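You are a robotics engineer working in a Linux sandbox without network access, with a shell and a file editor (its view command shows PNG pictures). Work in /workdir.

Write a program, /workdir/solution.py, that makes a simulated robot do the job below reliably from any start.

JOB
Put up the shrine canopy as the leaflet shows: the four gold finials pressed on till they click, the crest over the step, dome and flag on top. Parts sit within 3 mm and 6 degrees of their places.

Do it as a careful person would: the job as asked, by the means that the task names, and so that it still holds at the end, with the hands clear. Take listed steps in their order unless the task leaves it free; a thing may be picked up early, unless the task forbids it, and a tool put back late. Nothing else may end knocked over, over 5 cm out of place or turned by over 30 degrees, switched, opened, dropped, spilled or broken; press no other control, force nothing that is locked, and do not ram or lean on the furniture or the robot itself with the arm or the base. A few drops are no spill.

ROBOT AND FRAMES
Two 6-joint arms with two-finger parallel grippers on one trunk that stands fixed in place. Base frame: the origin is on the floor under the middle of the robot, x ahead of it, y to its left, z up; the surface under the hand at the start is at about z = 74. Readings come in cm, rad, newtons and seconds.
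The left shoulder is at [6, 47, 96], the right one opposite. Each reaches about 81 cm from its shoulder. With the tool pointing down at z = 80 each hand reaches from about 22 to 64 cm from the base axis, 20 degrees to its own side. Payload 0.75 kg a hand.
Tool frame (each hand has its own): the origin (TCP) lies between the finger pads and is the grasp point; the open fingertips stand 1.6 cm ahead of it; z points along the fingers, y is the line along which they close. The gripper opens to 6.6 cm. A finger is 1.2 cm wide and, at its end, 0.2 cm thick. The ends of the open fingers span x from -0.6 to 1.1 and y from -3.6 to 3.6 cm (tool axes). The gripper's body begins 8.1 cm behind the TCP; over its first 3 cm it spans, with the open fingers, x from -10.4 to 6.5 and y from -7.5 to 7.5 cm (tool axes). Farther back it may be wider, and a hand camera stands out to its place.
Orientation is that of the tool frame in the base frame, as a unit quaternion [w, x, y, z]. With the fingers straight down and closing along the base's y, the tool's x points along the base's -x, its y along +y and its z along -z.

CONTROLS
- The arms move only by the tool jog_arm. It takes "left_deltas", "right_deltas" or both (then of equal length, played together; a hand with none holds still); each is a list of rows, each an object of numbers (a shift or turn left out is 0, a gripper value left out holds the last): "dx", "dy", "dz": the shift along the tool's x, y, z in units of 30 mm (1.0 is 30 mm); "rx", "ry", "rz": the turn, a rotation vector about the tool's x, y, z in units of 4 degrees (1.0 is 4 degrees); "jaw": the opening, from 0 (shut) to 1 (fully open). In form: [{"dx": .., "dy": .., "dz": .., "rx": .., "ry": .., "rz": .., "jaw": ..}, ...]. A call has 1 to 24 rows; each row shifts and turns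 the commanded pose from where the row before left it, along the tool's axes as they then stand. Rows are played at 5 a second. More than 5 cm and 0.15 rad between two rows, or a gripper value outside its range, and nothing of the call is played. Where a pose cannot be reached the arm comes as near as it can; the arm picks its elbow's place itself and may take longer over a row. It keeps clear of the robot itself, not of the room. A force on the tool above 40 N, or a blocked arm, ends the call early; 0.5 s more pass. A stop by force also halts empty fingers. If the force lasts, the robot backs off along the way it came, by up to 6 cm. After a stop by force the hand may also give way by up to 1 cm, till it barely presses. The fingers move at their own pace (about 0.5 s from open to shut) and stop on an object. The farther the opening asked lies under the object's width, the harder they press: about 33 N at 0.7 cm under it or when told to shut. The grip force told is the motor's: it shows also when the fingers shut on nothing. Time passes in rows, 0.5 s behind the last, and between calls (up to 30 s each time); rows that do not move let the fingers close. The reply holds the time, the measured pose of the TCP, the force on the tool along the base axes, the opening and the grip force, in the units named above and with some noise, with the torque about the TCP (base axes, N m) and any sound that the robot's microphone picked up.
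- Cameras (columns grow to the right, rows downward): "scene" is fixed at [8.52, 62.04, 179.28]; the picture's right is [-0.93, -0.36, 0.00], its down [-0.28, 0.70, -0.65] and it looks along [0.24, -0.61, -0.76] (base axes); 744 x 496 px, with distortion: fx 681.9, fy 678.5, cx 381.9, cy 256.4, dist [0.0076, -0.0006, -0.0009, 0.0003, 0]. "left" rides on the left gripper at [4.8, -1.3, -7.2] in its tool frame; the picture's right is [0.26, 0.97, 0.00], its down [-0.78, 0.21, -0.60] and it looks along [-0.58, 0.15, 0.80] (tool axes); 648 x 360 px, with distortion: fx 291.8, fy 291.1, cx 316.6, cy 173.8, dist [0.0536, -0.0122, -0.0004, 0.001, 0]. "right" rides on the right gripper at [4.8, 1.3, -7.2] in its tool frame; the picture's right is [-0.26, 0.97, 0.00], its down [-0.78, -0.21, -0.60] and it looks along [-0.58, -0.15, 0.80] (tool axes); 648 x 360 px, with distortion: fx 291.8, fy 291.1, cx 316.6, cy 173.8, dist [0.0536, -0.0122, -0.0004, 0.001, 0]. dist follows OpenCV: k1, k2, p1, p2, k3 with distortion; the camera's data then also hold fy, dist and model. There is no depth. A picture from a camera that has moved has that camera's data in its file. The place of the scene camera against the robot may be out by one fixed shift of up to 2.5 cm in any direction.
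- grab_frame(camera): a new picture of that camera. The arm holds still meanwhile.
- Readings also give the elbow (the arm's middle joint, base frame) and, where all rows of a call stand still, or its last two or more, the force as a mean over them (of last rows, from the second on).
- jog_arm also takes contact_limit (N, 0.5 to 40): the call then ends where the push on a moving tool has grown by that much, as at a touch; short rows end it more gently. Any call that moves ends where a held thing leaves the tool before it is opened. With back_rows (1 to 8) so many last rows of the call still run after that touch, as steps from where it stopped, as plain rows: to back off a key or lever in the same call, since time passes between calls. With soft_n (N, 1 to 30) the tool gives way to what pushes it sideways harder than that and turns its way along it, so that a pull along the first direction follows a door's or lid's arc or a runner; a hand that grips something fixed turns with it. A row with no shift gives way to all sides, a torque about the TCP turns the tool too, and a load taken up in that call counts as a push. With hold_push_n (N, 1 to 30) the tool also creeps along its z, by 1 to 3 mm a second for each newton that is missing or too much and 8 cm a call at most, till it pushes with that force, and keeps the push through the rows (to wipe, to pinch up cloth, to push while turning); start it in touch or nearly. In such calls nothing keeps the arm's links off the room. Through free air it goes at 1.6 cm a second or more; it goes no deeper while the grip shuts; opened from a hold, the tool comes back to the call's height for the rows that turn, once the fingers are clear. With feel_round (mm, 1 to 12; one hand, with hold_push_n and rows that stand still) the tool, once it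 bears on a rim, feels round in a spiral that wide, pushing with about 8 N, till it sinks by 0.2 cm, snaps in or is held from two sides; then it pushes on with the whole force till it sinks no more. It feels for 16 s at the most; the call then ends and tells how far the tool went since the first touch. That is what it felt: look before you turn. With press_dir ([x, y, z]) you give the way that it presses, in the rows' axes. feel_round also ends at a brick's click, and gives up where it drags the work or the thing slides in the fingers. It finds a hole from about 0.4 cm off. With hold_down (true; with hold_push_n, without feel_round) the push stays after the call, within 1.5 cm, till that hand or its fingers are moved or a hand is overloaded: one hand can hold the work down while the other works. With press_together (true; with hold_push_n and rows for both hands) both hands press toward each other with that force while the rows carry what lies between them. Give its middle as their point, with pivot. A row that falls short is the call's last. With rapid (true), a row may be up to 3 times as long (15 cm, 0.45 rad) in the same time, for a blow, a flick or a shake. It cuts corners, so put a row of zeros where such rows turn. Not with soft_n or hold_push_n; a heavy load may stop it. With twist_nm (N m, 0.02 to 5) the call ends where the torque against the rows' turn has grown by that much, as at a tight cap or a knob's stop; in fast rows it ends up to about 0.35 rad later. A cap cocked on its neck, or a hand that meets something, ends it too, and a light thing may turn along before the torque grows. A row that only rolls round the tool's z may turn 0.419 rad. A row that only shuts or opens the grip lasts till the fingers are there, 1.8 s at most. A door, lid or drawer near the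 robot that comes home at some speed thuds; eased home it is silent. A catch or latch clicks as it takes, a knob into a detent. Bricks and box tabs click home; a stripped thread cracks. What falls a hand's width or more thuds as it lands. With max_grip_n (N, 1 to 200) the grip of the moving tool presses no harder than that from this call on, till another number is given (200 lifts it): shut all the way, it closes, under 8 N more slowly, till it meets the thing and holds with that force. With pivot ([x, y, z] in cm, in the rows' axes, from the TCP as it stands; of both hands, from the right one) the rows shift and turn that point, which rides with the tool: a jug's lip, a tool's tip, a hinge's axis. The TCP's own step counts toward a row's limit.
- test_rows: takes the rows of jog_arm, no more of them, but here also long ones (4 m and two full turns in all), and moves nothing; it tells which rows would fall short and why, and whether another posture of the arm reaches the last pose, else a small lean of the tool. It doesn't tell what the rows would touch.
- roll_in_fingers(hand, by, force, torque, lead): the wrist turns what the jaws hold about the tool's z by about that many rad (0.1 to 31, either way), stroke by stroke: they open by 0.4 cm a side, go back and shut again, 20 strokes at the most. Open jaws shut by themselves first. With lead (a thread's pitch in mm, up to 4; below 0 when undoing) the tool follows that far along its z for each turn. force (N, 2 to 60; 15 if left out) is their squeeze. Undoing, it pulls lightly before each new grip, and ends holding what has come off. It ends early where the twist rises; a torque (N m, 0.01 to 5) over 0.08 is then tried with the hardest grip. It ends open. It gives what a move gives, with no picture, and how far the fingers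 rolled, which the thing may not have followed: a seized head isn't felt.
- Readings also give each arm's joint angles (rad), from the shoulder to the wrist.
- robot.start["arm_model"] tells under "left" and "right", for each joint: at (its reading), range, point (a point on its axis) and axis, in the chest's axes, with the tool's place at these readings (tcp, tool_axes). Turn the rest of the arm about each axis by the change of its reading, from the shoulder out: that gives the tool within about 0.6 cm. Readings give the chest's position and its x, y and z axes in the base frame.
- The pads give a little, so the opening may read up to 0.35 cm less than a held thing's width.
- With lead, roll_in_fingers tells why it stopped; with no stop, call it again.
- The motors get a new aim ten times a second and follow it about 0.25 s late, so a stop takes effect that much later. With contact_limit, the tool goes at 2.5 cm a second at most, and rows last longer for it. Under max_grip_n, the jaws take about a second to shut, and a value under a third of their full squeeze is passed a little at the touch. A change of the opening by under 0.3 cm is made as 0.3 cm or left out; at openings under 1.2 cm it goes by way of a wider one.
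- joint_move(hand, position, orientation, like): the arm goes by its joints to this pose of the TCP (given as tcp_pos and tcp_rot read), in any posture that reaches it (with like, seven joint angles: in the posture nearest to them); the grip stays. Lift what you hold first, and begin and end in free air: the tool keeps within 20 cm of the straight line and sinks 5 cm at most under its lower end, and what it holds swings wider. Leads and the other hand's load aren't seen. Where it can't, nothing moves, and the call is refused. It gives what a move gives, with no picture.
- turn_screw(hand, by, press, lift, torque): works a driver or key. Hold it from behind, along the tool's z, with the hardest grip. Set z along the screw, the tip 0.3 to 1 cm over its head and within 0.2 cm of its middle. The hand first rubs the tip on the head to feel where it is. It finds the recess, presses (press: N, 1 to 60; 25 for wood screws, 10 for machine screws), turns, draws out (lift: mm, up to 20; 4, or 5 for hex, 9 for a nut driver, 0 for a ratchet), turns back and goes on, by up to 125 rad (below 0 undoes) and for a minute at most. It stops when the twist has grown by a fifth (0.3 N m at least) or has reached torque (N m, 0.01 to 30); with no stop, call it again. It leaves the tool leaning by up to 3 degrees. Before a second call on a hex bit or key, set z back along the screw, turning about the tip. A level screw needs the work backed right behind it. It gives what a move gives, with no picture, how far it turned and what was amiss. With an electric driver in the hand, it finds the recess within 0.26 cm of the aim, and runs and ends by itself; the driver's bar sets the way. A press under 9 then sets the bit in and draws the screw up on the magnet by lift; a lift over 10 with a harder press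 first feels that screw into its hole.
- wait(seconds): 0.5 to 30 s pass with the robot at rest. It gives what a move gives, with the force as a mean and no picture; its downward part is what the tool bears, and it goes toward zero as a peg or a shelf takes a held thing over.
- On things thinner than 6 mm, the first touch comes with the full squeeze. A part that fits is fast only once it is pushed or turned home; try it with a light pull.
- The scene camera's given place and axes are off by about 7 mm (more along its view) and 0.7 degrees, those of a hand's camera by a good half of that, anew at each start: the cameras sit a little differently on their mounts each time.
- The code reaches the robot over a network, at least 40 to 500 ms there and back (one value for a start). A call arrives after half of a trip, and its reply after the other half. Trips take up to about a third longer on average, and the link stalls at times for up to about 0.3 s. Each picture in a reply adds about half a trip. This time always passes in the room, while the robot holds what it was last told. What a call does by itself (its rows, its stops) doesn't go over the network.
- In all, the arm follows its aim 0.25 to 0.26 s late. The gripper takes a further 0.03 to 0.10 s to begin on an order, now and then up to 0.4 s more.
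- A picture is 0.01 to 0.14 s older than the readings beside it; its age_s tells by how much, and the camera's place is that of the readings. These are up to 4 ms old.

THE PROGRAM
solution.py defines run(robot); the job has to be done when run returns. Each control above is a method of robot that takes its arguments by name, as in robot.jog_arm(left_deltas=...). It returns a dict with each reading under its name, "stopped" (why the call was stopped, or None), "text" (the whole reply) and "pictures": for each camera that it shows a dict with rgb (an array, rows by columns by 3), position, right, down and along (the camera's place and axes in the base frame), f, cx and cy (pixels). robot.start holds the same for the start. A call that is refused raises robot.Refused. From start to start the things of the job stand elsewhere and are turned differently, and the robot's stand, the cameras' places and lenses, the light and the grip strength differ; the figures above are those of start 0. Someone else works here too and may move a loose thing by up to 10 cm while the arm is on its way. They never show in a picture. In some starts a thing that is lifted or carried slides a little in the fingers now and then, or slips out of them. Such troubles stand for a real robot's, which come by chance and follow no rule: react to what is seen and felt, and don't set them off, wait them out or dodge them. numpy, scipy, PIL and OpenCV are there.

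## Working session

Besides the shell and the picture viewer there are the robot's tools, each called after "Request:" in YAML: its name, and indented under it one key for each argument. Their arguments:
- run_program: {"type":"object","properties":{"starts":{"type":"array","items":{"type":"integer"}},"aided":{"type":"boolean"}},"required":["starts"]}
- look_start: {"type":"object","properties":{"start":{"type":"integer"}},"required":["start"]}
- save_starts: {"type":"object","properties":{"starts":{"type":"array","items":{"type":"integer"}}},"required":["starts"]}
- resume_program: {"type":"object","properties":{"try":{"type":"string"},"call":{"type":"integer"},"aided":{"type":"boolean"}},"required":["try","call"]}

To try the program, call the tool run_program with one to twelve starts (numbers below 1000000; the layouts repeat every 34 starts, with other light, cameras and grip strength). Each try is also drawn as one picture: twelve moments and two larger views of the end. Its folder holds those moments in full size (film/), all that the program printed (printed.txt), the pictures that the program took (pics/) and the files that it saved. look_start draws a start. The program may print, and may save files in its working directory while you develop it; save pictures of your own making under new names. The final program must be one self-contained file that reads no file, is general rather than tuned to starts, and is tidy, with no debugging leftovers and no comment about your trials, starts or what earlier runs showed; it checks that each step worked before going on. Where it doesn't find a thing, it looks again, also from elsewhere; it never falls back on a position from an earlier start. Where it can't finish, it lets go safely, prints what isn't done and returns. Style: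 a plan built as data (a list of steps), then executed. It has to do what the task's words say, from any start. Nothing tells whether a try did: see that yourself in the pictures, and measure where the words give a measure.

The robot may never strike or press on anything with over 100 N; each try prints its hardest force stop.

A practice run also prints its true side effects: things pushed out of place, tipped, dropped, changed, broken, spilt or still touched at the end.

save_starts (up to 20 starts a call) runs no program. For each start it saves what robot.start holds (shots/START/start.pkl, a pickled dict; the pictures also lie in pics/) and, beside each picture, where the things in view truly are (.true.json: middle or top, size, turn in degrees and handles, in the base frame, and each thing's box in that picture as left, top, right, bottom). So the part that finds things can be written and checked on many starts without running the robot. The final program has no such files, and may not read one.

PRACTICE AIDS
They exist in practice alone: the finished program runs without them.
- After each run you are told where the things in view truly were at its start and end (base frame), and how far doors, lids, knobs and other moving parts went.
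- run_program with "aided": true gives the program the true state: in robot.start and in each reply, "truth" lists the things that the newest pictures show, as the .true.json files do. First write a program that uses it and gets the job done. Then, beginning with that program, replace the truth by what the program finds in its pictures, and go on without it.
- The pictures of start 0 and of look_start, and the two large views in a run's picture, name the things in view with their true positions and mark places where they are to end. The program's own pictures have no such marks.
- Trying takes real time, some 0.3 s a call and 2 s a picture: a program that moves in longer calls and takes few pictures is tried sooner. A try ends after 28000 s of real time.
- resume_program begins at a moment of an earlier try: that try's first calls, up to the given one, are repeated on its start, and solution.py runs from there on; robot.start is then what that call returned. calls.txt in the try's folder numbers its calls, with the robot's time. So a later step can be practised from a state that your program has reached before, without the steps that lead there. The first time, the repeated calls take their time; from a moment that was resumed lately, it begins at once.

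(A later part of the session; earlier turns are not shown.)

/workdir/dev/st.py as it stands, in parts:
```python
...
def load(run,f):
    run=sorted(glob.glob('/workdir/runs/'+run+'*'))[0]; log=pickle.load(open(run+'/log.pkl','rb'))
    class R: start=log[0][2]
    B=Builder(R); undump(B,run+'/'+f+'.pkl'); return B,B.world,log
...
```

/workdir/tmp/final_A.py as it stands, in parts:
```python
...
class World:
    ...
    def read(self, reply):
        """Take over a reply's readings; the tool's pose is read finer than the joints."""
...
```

```bash
cd /workdir && sed -n 222,262p runs/044_start110/log.txt | cut -c1-230; cat > tmp/fl.py <<'E'
import glob,pickle,re,numpy as np
for r in sorted(glob.glob('runs/039_*')+glob.glob('runs/040_*')+glob.glob('runs/044_*')):
    L=open(r+'/log.txt').read().split('\n'); P=pickle.load(open(r+'/log.pkl','rb')); on=False; out=[]
    for l in L:
        if '== flag' in l: on=True
        if on and 'confirm flag' in l and 'rel [' in l:
            c=int(l.split()[0]); v=np.array(l.split('rel [')[1].strip(']').split(),float)
            T=[rep['truth'] for _,_,rep in P[:c+1] if rep.get('truth')][-1]
            f=[t for t in T if 'flag' in t['name']]; p=[t for t in T if 'plinth' in t['name']]
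            out.append((c,v[3:].round(1).tolist(),(f[0]['yaw']-p[0]['yaw'],f[0]['tilt']) if f and p else None))
    print(r[5:],out)
E
python3 tmp/fl.py
```

```text
 916 flag right 547 100.0 [0.   1.28 0.42]
 924       close 5.0 True [-0.12  0.07 -0.1 ] [3.0, 0.4, 3.0]
 926       close 2.0 True [-0.04 -0.07 -0.12] [3.6, -1.7, 3.8]
 929       close 0 True [ 0.03  0.01 -0.02] [3.9, -0.4, 4.1]
 936 REFUSED joint_move it found no way there; nothing moved
 948       close 5.0 True [-0.   -0.04 -0.02] [10.6, -8.6, 6.2]
 949       close 2.0 True [ 0.02 -0.05  0.03] [0.9, -0.6, 5.0]
 951       close 0 True [-0.01 -0.07  0.02] [2.0, -1.0, 5.8]
 956    hand_over right flag True 55/72 40/60
 969    tip [0.15 0.2  3.01] rot [ 0.84  2.8  -5.53] [-6.6, 7.9, -1.9] 50/56 46/62 0/0 21/33 [([40.9, -6.2, 103.7], 3)]
 972    tip [-0.13  0.06  0.98] rot [-0.21  0.55  2.07] [14.1, -15.0, 4.1] 46/55 53/76 0/0 21/32 [([41.0, -5.8, 101.8], 0)]
 978    tip [-0.04  0.05 -0.55] rot [0.85 0.74 4.22] [9.2, -9.2, 3.2] 40/46 56/68 15/18 27/32 [([40.9, -5.8, 100.3], 1)]
 981    tip [-0.03  0.02 -1.38] rot [ 0.25 -0.04  4.83] [-12.9, 11.5, -2.7] 32/42 55/60 18/25 26/30 [([40.8, -5.8, 99.5], 1)]
 995    confirm flag True 82/89 [40.43 -4.91 97.47] rel [0.03 0.02 5.   0.11 0.06 5.41]
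 995 !! TROUBLE the flag does not sit in its place | fit bring new seat
 995 flag right 320 30.0 [ 0.25 -0.    4.83]
1001       close 5.0 True [ 0.2   0.13 -0.07] [-2.0, -1.8, 1.8]
1002       close 2.0 True [0.02 0.05 0.07] [1.9, 0.9, 5.9]
1004       close 0 True [ 0.   -0.02  0.  ] [0.8, -0.8, 4.5]
1016    tip [0.   0.16 2.93] rot [0.51 0.07 0.65] [11.1, 9.2, 2.8] 50/59 42/49 0/0 53/62 [([40.8, -5.9, 103.8], 0)]
1019    tip [-0.11  0.17  1.19] rot [0.24 0.08 0.1 ] [13.2, 11.6, 4.9] 49/56 49/57 19/27 53/61 [([40.8, -5.8, 102.1], 0)]
1023    tip [-0.18  0.14 -0.03] rot [0.34 0.05 0.18] [13.6, 11.6, 7.0] 43/52 37/42 38/41 43/50 [([40.8, -5.7, 100.8], 0)]
1027    tip [-0.01  0.06  1.16] rot [ 0.13 -0.17 -0.16] [13.9, 12.6, 5.4] 49/56 50/53 19/29 52/59 [([40.7, -5.8, 102.0], 0)]
1033    tip [ 0.02  0.02 -0.53] rot [ 0.3  -0.03  0.06] [14.5, 11.4, 3.8] 39/50 34/40 27/32 44/49 [([40.6, -5.9, 100.3], 0)]
1036    tip [-0.04 -0.04 -1.32] rot [ 0.16  0.12 -0.15] [3.5, 3.6, 4.7] 42/49 32/35 34/38 38/43 [([40.6, -5.9, 99.6], 0)]
1057    confirm flag True 63/77 [40.34 -4.96 97.45] rel [ 0.   -0.03  4.97  0.25  0.14 -0.84]
1057    seated [ 0.   -0.03 -0.03  0.25  0.14 -0.84] 63/77 [([40.6, -5.9, 99.4], 0)]
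1057 == look the shrine over t 1493.6 cpu 249
1064    insist [('plinth', '283/332', array([ 40.33,  -4.97,  73.97,   0.1 ,  -0.24, -91.18])), ('roof', '283/332', array([-0.05,  0.03, 15.06, -0.14,  0.  ,  0.42])), ('crest', '0/0', array([ 0.05, -6.82,  0.98, -0.42,  0.34, -0.
1071    insist [('plinth', '148/215', array([ 40.33,  -4.98,  73.97,   0.1 ,  -0.24, -91.17])), ('roof', '148/215', array([-0.05,  0.03, 15.06, -0.14,  0.  ,  0.42])), ('crest', '0/0', array([ 0.05, -6.82,  0.98, -0.42,  0.34, -0.
1074 END t 1530.1 cpu 256
039_start120 []
039_start121 [(906, [-0.3, -0.4, 1.7], (2.0, 0))]
039_start122 [(921, [0.3, -0.2, 2.2], (2.0, 0))]
039_start123 [(900, [0.0, -0.5, 0.7], (2.0, 0))]
039_start124 [(906, [-0.2, -0.3, 1.1], (2.0, 0))]
039_start125 [(1138, [-0.6, 0.1, 1.0], (0.0, 0))]
039_start126 [(1003, [-0.3, -0.4, -0.3], (1.0, 0))]
039_start127 [(939, [-0.6, -0.2, -0.2], (0.0, 0))]
039_start128 [(938, [0.8, 0.1, 0.8], (-2.0, 0))]
039_start129 [(891, [-0.7, 0.1, 0.1], (1.0, 0)), (913, [-0.6, -0.2, 1.3], (1.0, 0))]
039_start130 [(950, [0.7, 0.4, 3.0], (2.0, 0))]
039_start131 [(985, [1.0, -0.9, 1.7], (3.0, 0))]
040_start120 []
040_start132 [(871, [-0.4, -0.7, 3.2], (2.0, 0))]
040_start133 [(976, [-0.0, -0.3, -0.0], (1.0, 0))]
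040_start134 [(1084, [-0.4, -0.2, -2.8], (-3.0, 0))]
040_start135 [(1103, [-0.6, -0.5, 3.5], (3.0, 0))]
040_start136 [(914, [-0.2, 0.2, -0.3], (1.0, 0))]
040_start137 [(906, [0.0, -0.1, 1.3], (1.0, 0))]
040_start138 []
040_start139 []
040_start140 [(964, [-0.7, -0.3, 0.3], (1.0, 0))]
040_start141 [(927, [-0.5, -0.0, 0.6], (-1.0, 0))]
040_start142 [(977, [-0.5, -0.2, -1.5], (-2.0, 0))]
044_start108 [(1006, [-0.3, 0.2, -1.4], (0.0, 0))]
044_start109 [(1176, [-0.5, 0.1, -0.6], (1.0, 0))]
044_start110 [(995, [0.1, 0.1, 5.4], (8.0, 0)), (1057, [0.2, 0.1, -0.8], (2.0, 0))]
044_start111 [(1029, [-0.5, -0.3, 0.5], (0.0, 0))]
044_start112 [(1044, [0.2, -0.2, -2.8], (-1.0, 0))]
044_start113 [(977, [-0.4, -0.5, 1.5], (2.0, 0))]
044_start114 [(1207, [-0.6, -0.2, -0.8], (1.0, 0))]
044_start120 [(918, [-0.5, -0.3, -0.5], (0.0, 0))]
044_start138 [(1135, [-0.4, 0.4, 0.7], (1.0, 0))]
044_start139 [(1060, [-0.4, 0.1, -1.7], (-2.0, 0))]
```

```bash
cd /workdir && md5sum solution.py tmp/final_A.py && wc -l src/*.py && cat src/00_head.py src/30_vision.py
```

```text
0b47ce06ad34ed511f10be4ba91944ba  solution.py
0b47ce06ad34ed511f10be4ba91944ba  tmp/final_A.py
    43 src/00_head.py
   119 src/10_maths.py
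   193 src/20_shapes.py
   244 src/30_vision.py
   342 src/40_world.py
   125 src/45_finding.py
   130 src/50_room.py
   214 src/60_rig.py
   144 src/65_scout.py
   149 src/70_grasps.py
   322 src/80_handling.py
   148 src/85_seating.py
   318 src/90_job.py
    61 src/95_plan.py
  2552 total
"""Put up the shrine canopy with two arms and their hand cameras.

The program keeps a model of the table: every part as a few convex pieces, and a
Kalman filter over their poses and the errors of both arms, fed by the edges in each
picture. Grasps, hand-overs and paths are planned in that model. The job itself is the
list PLAN at the end of the file. Lengths are in cm, angles in rad unless noted.
"""
from collections import Counter
from contextlib import suppress
from dataclasses import dataclass
from functools import cache
from itertools import product

import cv2
import numpy as np
from numpy.linalg import inv, norm
from scipy.sparse.csgraph import dijkstra
from scipy.spatial.transform import Rotation

cv2.setNumThreads(1)
RNG = np.random.default_rng(0)
DEG = np.pi / 180
TABLE = 74.0
HANDS = ("left", "right")
OTHER = {"left": "right", "right": "left"}


class Trouble(Exception):
    """A step did not go as planned; it may be tried again."""


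class NoWay(Trouble):
    """No grasp or path was found."""


class Astray(Trouble):
    """A thing is not where the model has it."""

    def __init__(self, thing):
        super().__init__(f"the {thing.name} is not where it was")
        self.thing = thing


# ---------------------------------------------------------------- pictures

def colour_table():
    """For each RGB value (32 levels a channel), how well it fits each colour class."""
    levels = (np.indices((32, 32, 32)).reshape(3, -1).T * 8 + 4).astype(np.float32) / 255
    hue, sat, val = cv2.cvtColor(levels[None], cv2.COLOR_RGB2HSV)[0].T

    def above(value, edge, soft):
        return np.clip((value - edge) / soft + 0.5, 0, 1)

    def hues(low, high, soft=6):
        off = np.abs((hue - (low + high) / 2 + 180) % 360 - 180)
        return above(-off, (low - high) / 2, soft)

    table = np.ones((GLARE + 1, len(hue)), np.float32)
    table[RED] = hues(-22, 13) * above(sat, 0.16, 0.1) * above(val, 0.33, 0.15)
    table[ORANGE] = hues(12, 43) * (0.6 * above(sat, 0.17, 0.1) + 0.4 * above(sat, 0.62, 0.12)) * above(val, 0.4, 0.15)
    table[ORANGE] = np.maximum(table[ORANGE], 0.6 * hues(12, 66) * above(sat, 0.08, 0.06) * above(val, 0.93, 0.06))
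    table[YELLOW] = hues(33, 68) * above(sat, 0.3, 0.15) * above(val, 0.25, 0.1)
    table[SHINY] = np.maximum(table[YELLOW], hues(22, 68) * above(sat, 0.06, 0.05) * above(val, 0.95, 0.05))
    table[GOLD] = hues(-5, 68) * above(sat, 0.4, 0.2) * above(val, 0.1, 0.08) * (0.6 + 0.4 * hues(8, 68))
    table[GREEN] = hues(80, 170, 15) * above(sat, 0.14, 0.1) * above(val, 0.1, 0.06)
    table[BLUE] = hues(200, 305, 15) * above(sat, 0.25, 0.15) * above(val, 0.14, 0.08)
    table[WOOD] = hues(13, 38) * above(sat, 0.2, 0.1) * above(-sat, -0.66, 0.1) * above(val, 0.2, 0.1)
    table[WHITE] = above(-sat, -0.24, 0.12) * above(val, 0.36, 0.1)
    table[DARK] = above(-val, -0.62, 0.2)
    table[ROBOT] = above(-val, -0.33, 0.1) * above(-sat * val, -0.09, 0.05)
    table[GLARE] = above(val, 0.86, 0.1) * above(-sat, -0.45, 0.2)
    return table


COLOUR_TABLE = colour_table()


def colour_code(rgb):
    level = np.minimum(rgb, 255).astype(np.int32) >> 3
    return level[..., 0] << 10 | level[..., 1] << 5 | level[..., 2]


class Lens:
    """Projection of a hand camera, and its given place in the tool frame."""

    def __init__(self, picture, tool):
        self.focal = np.array([picture["f"], picture.get("fy", picture["f"])])
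        self.centre = np.array([picture["cx"], picture["cy"]])
        self.dist = np.array(picture.get("dist", np.zeros(5)), float)
        self.size = np.array(picture["rgb"].shape[1::-1])
        self.mount = inv(tool) @ camera_pose(picture)

    def project(self, points):
        flat = np.clip(points[..., :2] / np.maximum(points[..., 2:], 1e-3), -1.6, 1.6)
        x, y = flat[..., 0], flat[..., 1]
        r2, (k1, k2, p1, p2) = x * x + y * y, self.dist[:4]
        gain = 1 + k1 * r2 + k2 * r2 * r2 + 2 * p1 * y + 2 * p2 * x
        return np.stack([x * gain + p2 * r2, y * gain + p1 * r2], -1) * self.focal + self.centre

    def rays(self, pixels):
        """Directions, scaled to a depth of 1."""
        rays = np.c_[(pixels - self.centre) / self.focal, np.ones(len(pixels))]
        for _ in range(4):
            rays[:, :2] += (pixels - self.project(rays)) / self.focal
        return rays

    def inside(self, pixels, border=4):
        return ((pixels > border) & (pixels < self.size - 1 - border)).all(-1)


def camera_pose(picture):
    left, _, right = np.linalg.svd(np.array([picture["right"], picture["down"], picture["along"]], float).T)
    pose = shift(picture["position"])
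    pose[:3, :3] = left @ right
    return pose


class View:
    """A picture, with its colour cast taken out by the grey that it shows."""

    def __init__(self, hand, lens, rgb):
        self.hand, self.lens = hand, lens
        some = rgb[::4, ::4].reshape(-1, 3).astype(np.float32)
        top, low = some.max(1), some.min(1)
        grey = some[(top - low < 0.24 * top) & (low > 80) & (top < 235)]
        gain = np.ones(3, np.float32)
        if len(grey) > 300:
            gain = np.median(grey.mean(1, keepdims=True) / grey, axis=0)
        image = rgb.astype(np.float32)
        self.image = image * (gain + np.maximum(0, 1 - gain) * np.clip((image - 225) / 30, 0, 1))
        half = cv2.resize(self.image, None, fx=0.5, fy=0.5, interpolation=cv2.INTER_AREA)
        self.colours = COLOUR_TABLE.T[colour_code(half)]
        self.colours[..., WHITE] *= half.max(2) / 255
        self.colours[..., DARK] = 1 - half.max(2) / 255
        self.colours[..., ROBOT] = 0
        self.blurred = cache(lambda blur: cv2.GaussianBlur(self.colours, (0, 0), blur / 2))

    def sample(self, pixels):
        return cv2.remap(self.image, pixels.astype(np.float32), None, cv2.INTER_LINEAR,
                         borderMode=cv2.BORDER_REPLICATE)

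    def search(self, pixels, normals, sides, moves, count):
        """Seek the draw of unit normals, each moving the edge points, that suits their colours best."""
        _, sizes, ways = np.linalg.svd(moves.reshape(2 * len(moves), -1), full_matrices=False)
        sizes, ways = sizes[:8] / np.sqrt(len(moves)) + 1e-6, ways[:8]
        moves, best, reach = moves @ ways.T, np.zeros(len(ways)), sizes[0]
        while True:
            blur = 7.0 if reach > 16 else 3.5 if reach > 5 else 1.8
            draws = best + np.vstack([0 * best, RNG.normal(size=(count, len(best))) * np.minimum(1, reach / sizes)])
            places, colours, score = pixels + np.tensordot(draws, moves, (1, 2)), self.blurred(blur), 0
            for sign in (-1, 1):
                cells = np.clip(places + sign * blur * normals, 0, self.lens.size - 1).astype(np.int32) // 2
                at = (cells[..., 1] * self.colours.shape[1] + cells[..., 0]) * len(COLOUR_TABLE)
                score += sign * (colours.take(at + sides[:, 1]) - colours.take(at + sides[:, 0])).mean(1)
            pick = (score - 0.003 * (draws ** 2).sum(1)).argmax()
            best, reach = draws[pick], reach / 2
            if reach < 1.5:
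                return best @ ways, score[pick]

    def find_edges(self, pixels, normals, sides, reach):
        """Offsets along the normals to edges between the expected colours; NaN if none."""
        steps = np.arange(-2 * int(reach.max() + 4), 2 * int(reach.max() + 4) + 1) / 2
        line = pixels[:, None] + steps[:, None] * normals[:, None]
        along = normals[:, None, ::-1] * (0.8, -0.8)
        profile = (self.sample(line - along) + self.sample(line) + self.sample(line + along)) / 3
        codes, offsets = colour_code(profile), steps[4:-4]
        contrast = norm(profile[:, 6:-2] - profile[:, 2:-6], axis=2)
        fit = np.ones(contrast.shape, np.float32)
        # Yellow paint shines cream in the light, but so does wood.
        sides = np.where((sides == YELLOW) & (sides[:, ::-1] != WOOD), SHINY, sides)
        for colour, here, there in ((sides[:, :1], codes[:, :-8], codes[:, 8:]),
                                    (sides[:, 1:], codes[:, 8:], codes[:, :-8])):
            fit *= np.maximum(COLOUR_TABLE[np.where(colour == ROBOT, ANY, colour), here],
                              0.35 * COLOUR_TABLE[GLARE, here] * (colour != DARK))
            fit *= 1 - np.isin(colour, (RED, YELLOW, SHINY, GREEN, BLUE)) * 0.8 * COLOUR_TABLE[colour, there]
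            fit *= 1 - np.isin(colour, (ANY, WHITE)) * COLOUR_TABLE[ROBOT, here]
        nearness = np.exp(-0.5 * (offsets / reach[:, None]) ** 2) * (np.abs(offsets) <= reach[:, None])
        best, rows = (contrast * fit * nearness).argmax(1), np.arange(len(pixels))
        window = profile[rows[:, None], best[:, None] + np.arange(9)]
        step = window[:, -1] - window[:, 0]
        share = ((window - window[:, :1]) * step[:, None]).sum(2) / ((step * step).sum(1, keepdims=True) + 1e-6)
        fine = 1.75 - 0.5 * share[:, 1:-1].sum(1)
        good = (contrast[rows, best] > 10) & (fit[rows, best] > 0.15) & (np.abs(fine) < 1.0)
        return np.where(good, offsets[best] + fine, np.nan)


class Scene:
    """Placed shapes, pooled for ray casts from the origin or, as hulls, for distance tests."""

    def __init__(self, placed, hulls=False):
        planes, balls = [], []
        for shape, pose in placed:
            own = shape.hulls if hulls else shape.planes
            normals = own[..., :3] @ pose[:3, :3].T
            planes.append(np.dstack([normals, own[..., 3] + normals @ pose[:3, 3]]))
            balls.append(np.c_[apply(pose, shape.balls[:, :3]), shape.balls[:, 3]])
        self.planes, self.balls = np.vstack(planes).astype(np.float32), np.vstack(balls).astype(np.float32)
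        self.colours = np.concatenate([shape.colours for shape, _ in placed])
        self.solid = np.concatenate([shape.solid for shape, _ in placed])
        self.owners = np.concatenate([np.full(len(shape.colours), k) for k, (shape, _) in enumerate(placed)])

    def cast(self, rays):
        """For each ray: its multiple at the first hit, the colour there and whose it is."""
        rays = rays.astype(np.float32)
        gap = (self.balls[:, :3] ** 2).sum(1) - self.balls[:, 3] ** 2
        ray, piece = np.nonzero(unit(rays) @ self.balls[:, :3].T >= np.where(gap > 0, np.sqrt(np.abs(gap)), -1e3))
        planes = self.planes[piece]
        slope = np.einsum("pfk,pk->pf", planes[..., :3], rays[ray]) + 1e-12
        cross = planes[..., 3] / slope
        enter, leave = np.where(slope < 0, cross, -np.inf).max(1), np.where(slope > 0, cross, np.inf).min(1)
        hits = np.nonzero((enter < leave) & (enter > 0))[0]
        hits = hits[np.argsort(-enter[hits])]
        depth, colour, owner = np.full(len(rays), np.inf), np.zeros(len(rays), int), np.full(len(rays), -1)
        depth[ray[hits]], colour[ray[hits]] = enter[hits], self.colours[piece[hits]]
        owner[ray[hits]] = self.owners[piece[hits]]
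        return depth, colour, owner

    def room(self, balls, limit=3.0):
        """Least distance from each set of balls (..., n, 4) to the shapes, up to a limit."""
        flat = balls.reshape(-1, 4).astype(np.float32)
        out = np.full(len(flat), limit, np.float32)
        low, high = flat[:, :3].min(0), flat[:, :3].max(0)
        apart = norm(self.balls[:, :3] - np.clip(self.balls[:, :3], low, high), axis=1)
        for owner in np.unique(self.owners[self.solid & (apart < self.balls[:, 3] + flat[:, 3].max() + limit)]):
            mine = np.nonzero(self.solid & (self.owners == owner))[0]
            middle = self.balls[mine, :3].mean(0)
            extent = (norm(self.balls[mine, :3] - middle, axis=1) + self.balls[mine, 3]).max()
            near = np.nonzero(norm(flat[:, :3] - middle, axis=1) < extent + flat[:, 3] + limit)[0]
            some = flat[near]
            for k in mine:
                close = np.nonzero(((some[:, :3] - self.balls[k, :3]) ** 2).sum(1)
                                   < (some[:, 3] + self.balls[k, 3] + limit) ** 2)[0]
                beyond = self.planes[k, :, :3] @ some[close, :3].T - self.planes[k, :, 3:]
                out[near[close]] = np.minimum(out[near[close]], beyond.max(0, initial=-np.inf) - some[close, 3])
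        return out.reshape(balls.shape[:-1]).min(-1)


@dataclass
class Edges:
    """Edge points that a picture should show, in the frames of their things."""
    owners: np.ndarray
    points: np.ndarray
    tangents: np.ndarray
    sides: np.ndarray

    def drawn(self, lens, placed):
        """Their pixels, their normals there, and how a twist of its thing moves each."""
        poses = np.array([pose for _, pose in placed])[self.owners]
        rot = poses[:, :3, :3]
        points = np.einsum("nij,nj->ni", rot, self.points) + poses[:, :3, 3]
        normals = edge_normals(lens, points, np.einsum("nij,nj->ni", rot, self.tangents))
        pixels = lens.project(points)
        slope = np.stack([lens.project(points + 0.01 * rot[:, :, k]) - pixels for k in range(3)], 2) / 0.01
        return pixels, normals, np.dstack([slope, np.cross(self.points[:, None], slope)])


def edge_normals(lens, points, tangents):
    along = unit(lens.project(points + 0.01 * tangents) - lens.project(points))
    return along[:, ::-1] * (1, -1)


def visible_edges(lens, placed, tracked):
    """Edges of the first `tracked` shapes, which are placed in the camera's frame."""
    found = []
    for k, (shape, pose) in enumerate(placed[:tracked]):
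        planes = shape.planes.reshape(-1, 4)
        front = (planes[:, :3] @ inv(pose)[:3, 3] > planes[:, 3])[shape.faces]
        keep = np.where(shape.smooth, front[:, 0] != front[:, 1], front.any(1))
        points, tangents = shape.points[keep], shape.tangents[keep]
        found.append(np.c_[np.full(len(points), k), points, tangents, apply(pose, points), tangents @ pose[:3, :3].T])
    found = np.vstack(found)
    found = found[(found[:, 9] > 2) & lens.inside(lens.project(found[:, 7:10]))]
    scene = Scene(placed)
    found = found[(1 - scene.cast(found[:, 7:10])[0]) * found[:, 9] < 0.06]
    cells = (lens.project(found[:, 7:10]) // 3).astype(int) @ (1, 1000)
    found = found[np.unique(cells, return_index=True)[1]]
    normals = edge_normals(lens, found[:, 7:10], found[:, 10:13]) / lens.focal
    rays = (found[:, 7:10] / found[:, 9:10])[:, None] + np.c_[normals, np.zeros(len(found))][:, None] * np.array(
        [-2.4, -0.6, 0.6, 2.4])[:, None]
    depth, colour, owner = (a.reshape(-1, 4) for a in scene.cast(rays.reshape(-1, 3)))
    own = owner == found[:, :1]
    keep = ((colour[:, ::2] == colour[:, 1::2]) & (own[:, ::2] == own[:, 1::2])).all(1)
    keep &= (colour[:, 1] != colour[:, 2]) & (own & (colour != ANY)).any(1)
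    keep &= ~(~own & (depth < found[:, 9:10] - 1.0)).any(1)
    return Edges(found[keep, 0].astype(int), found[keep, 1:4], found[keep, 4:7], colour[keep, 1:3])
```

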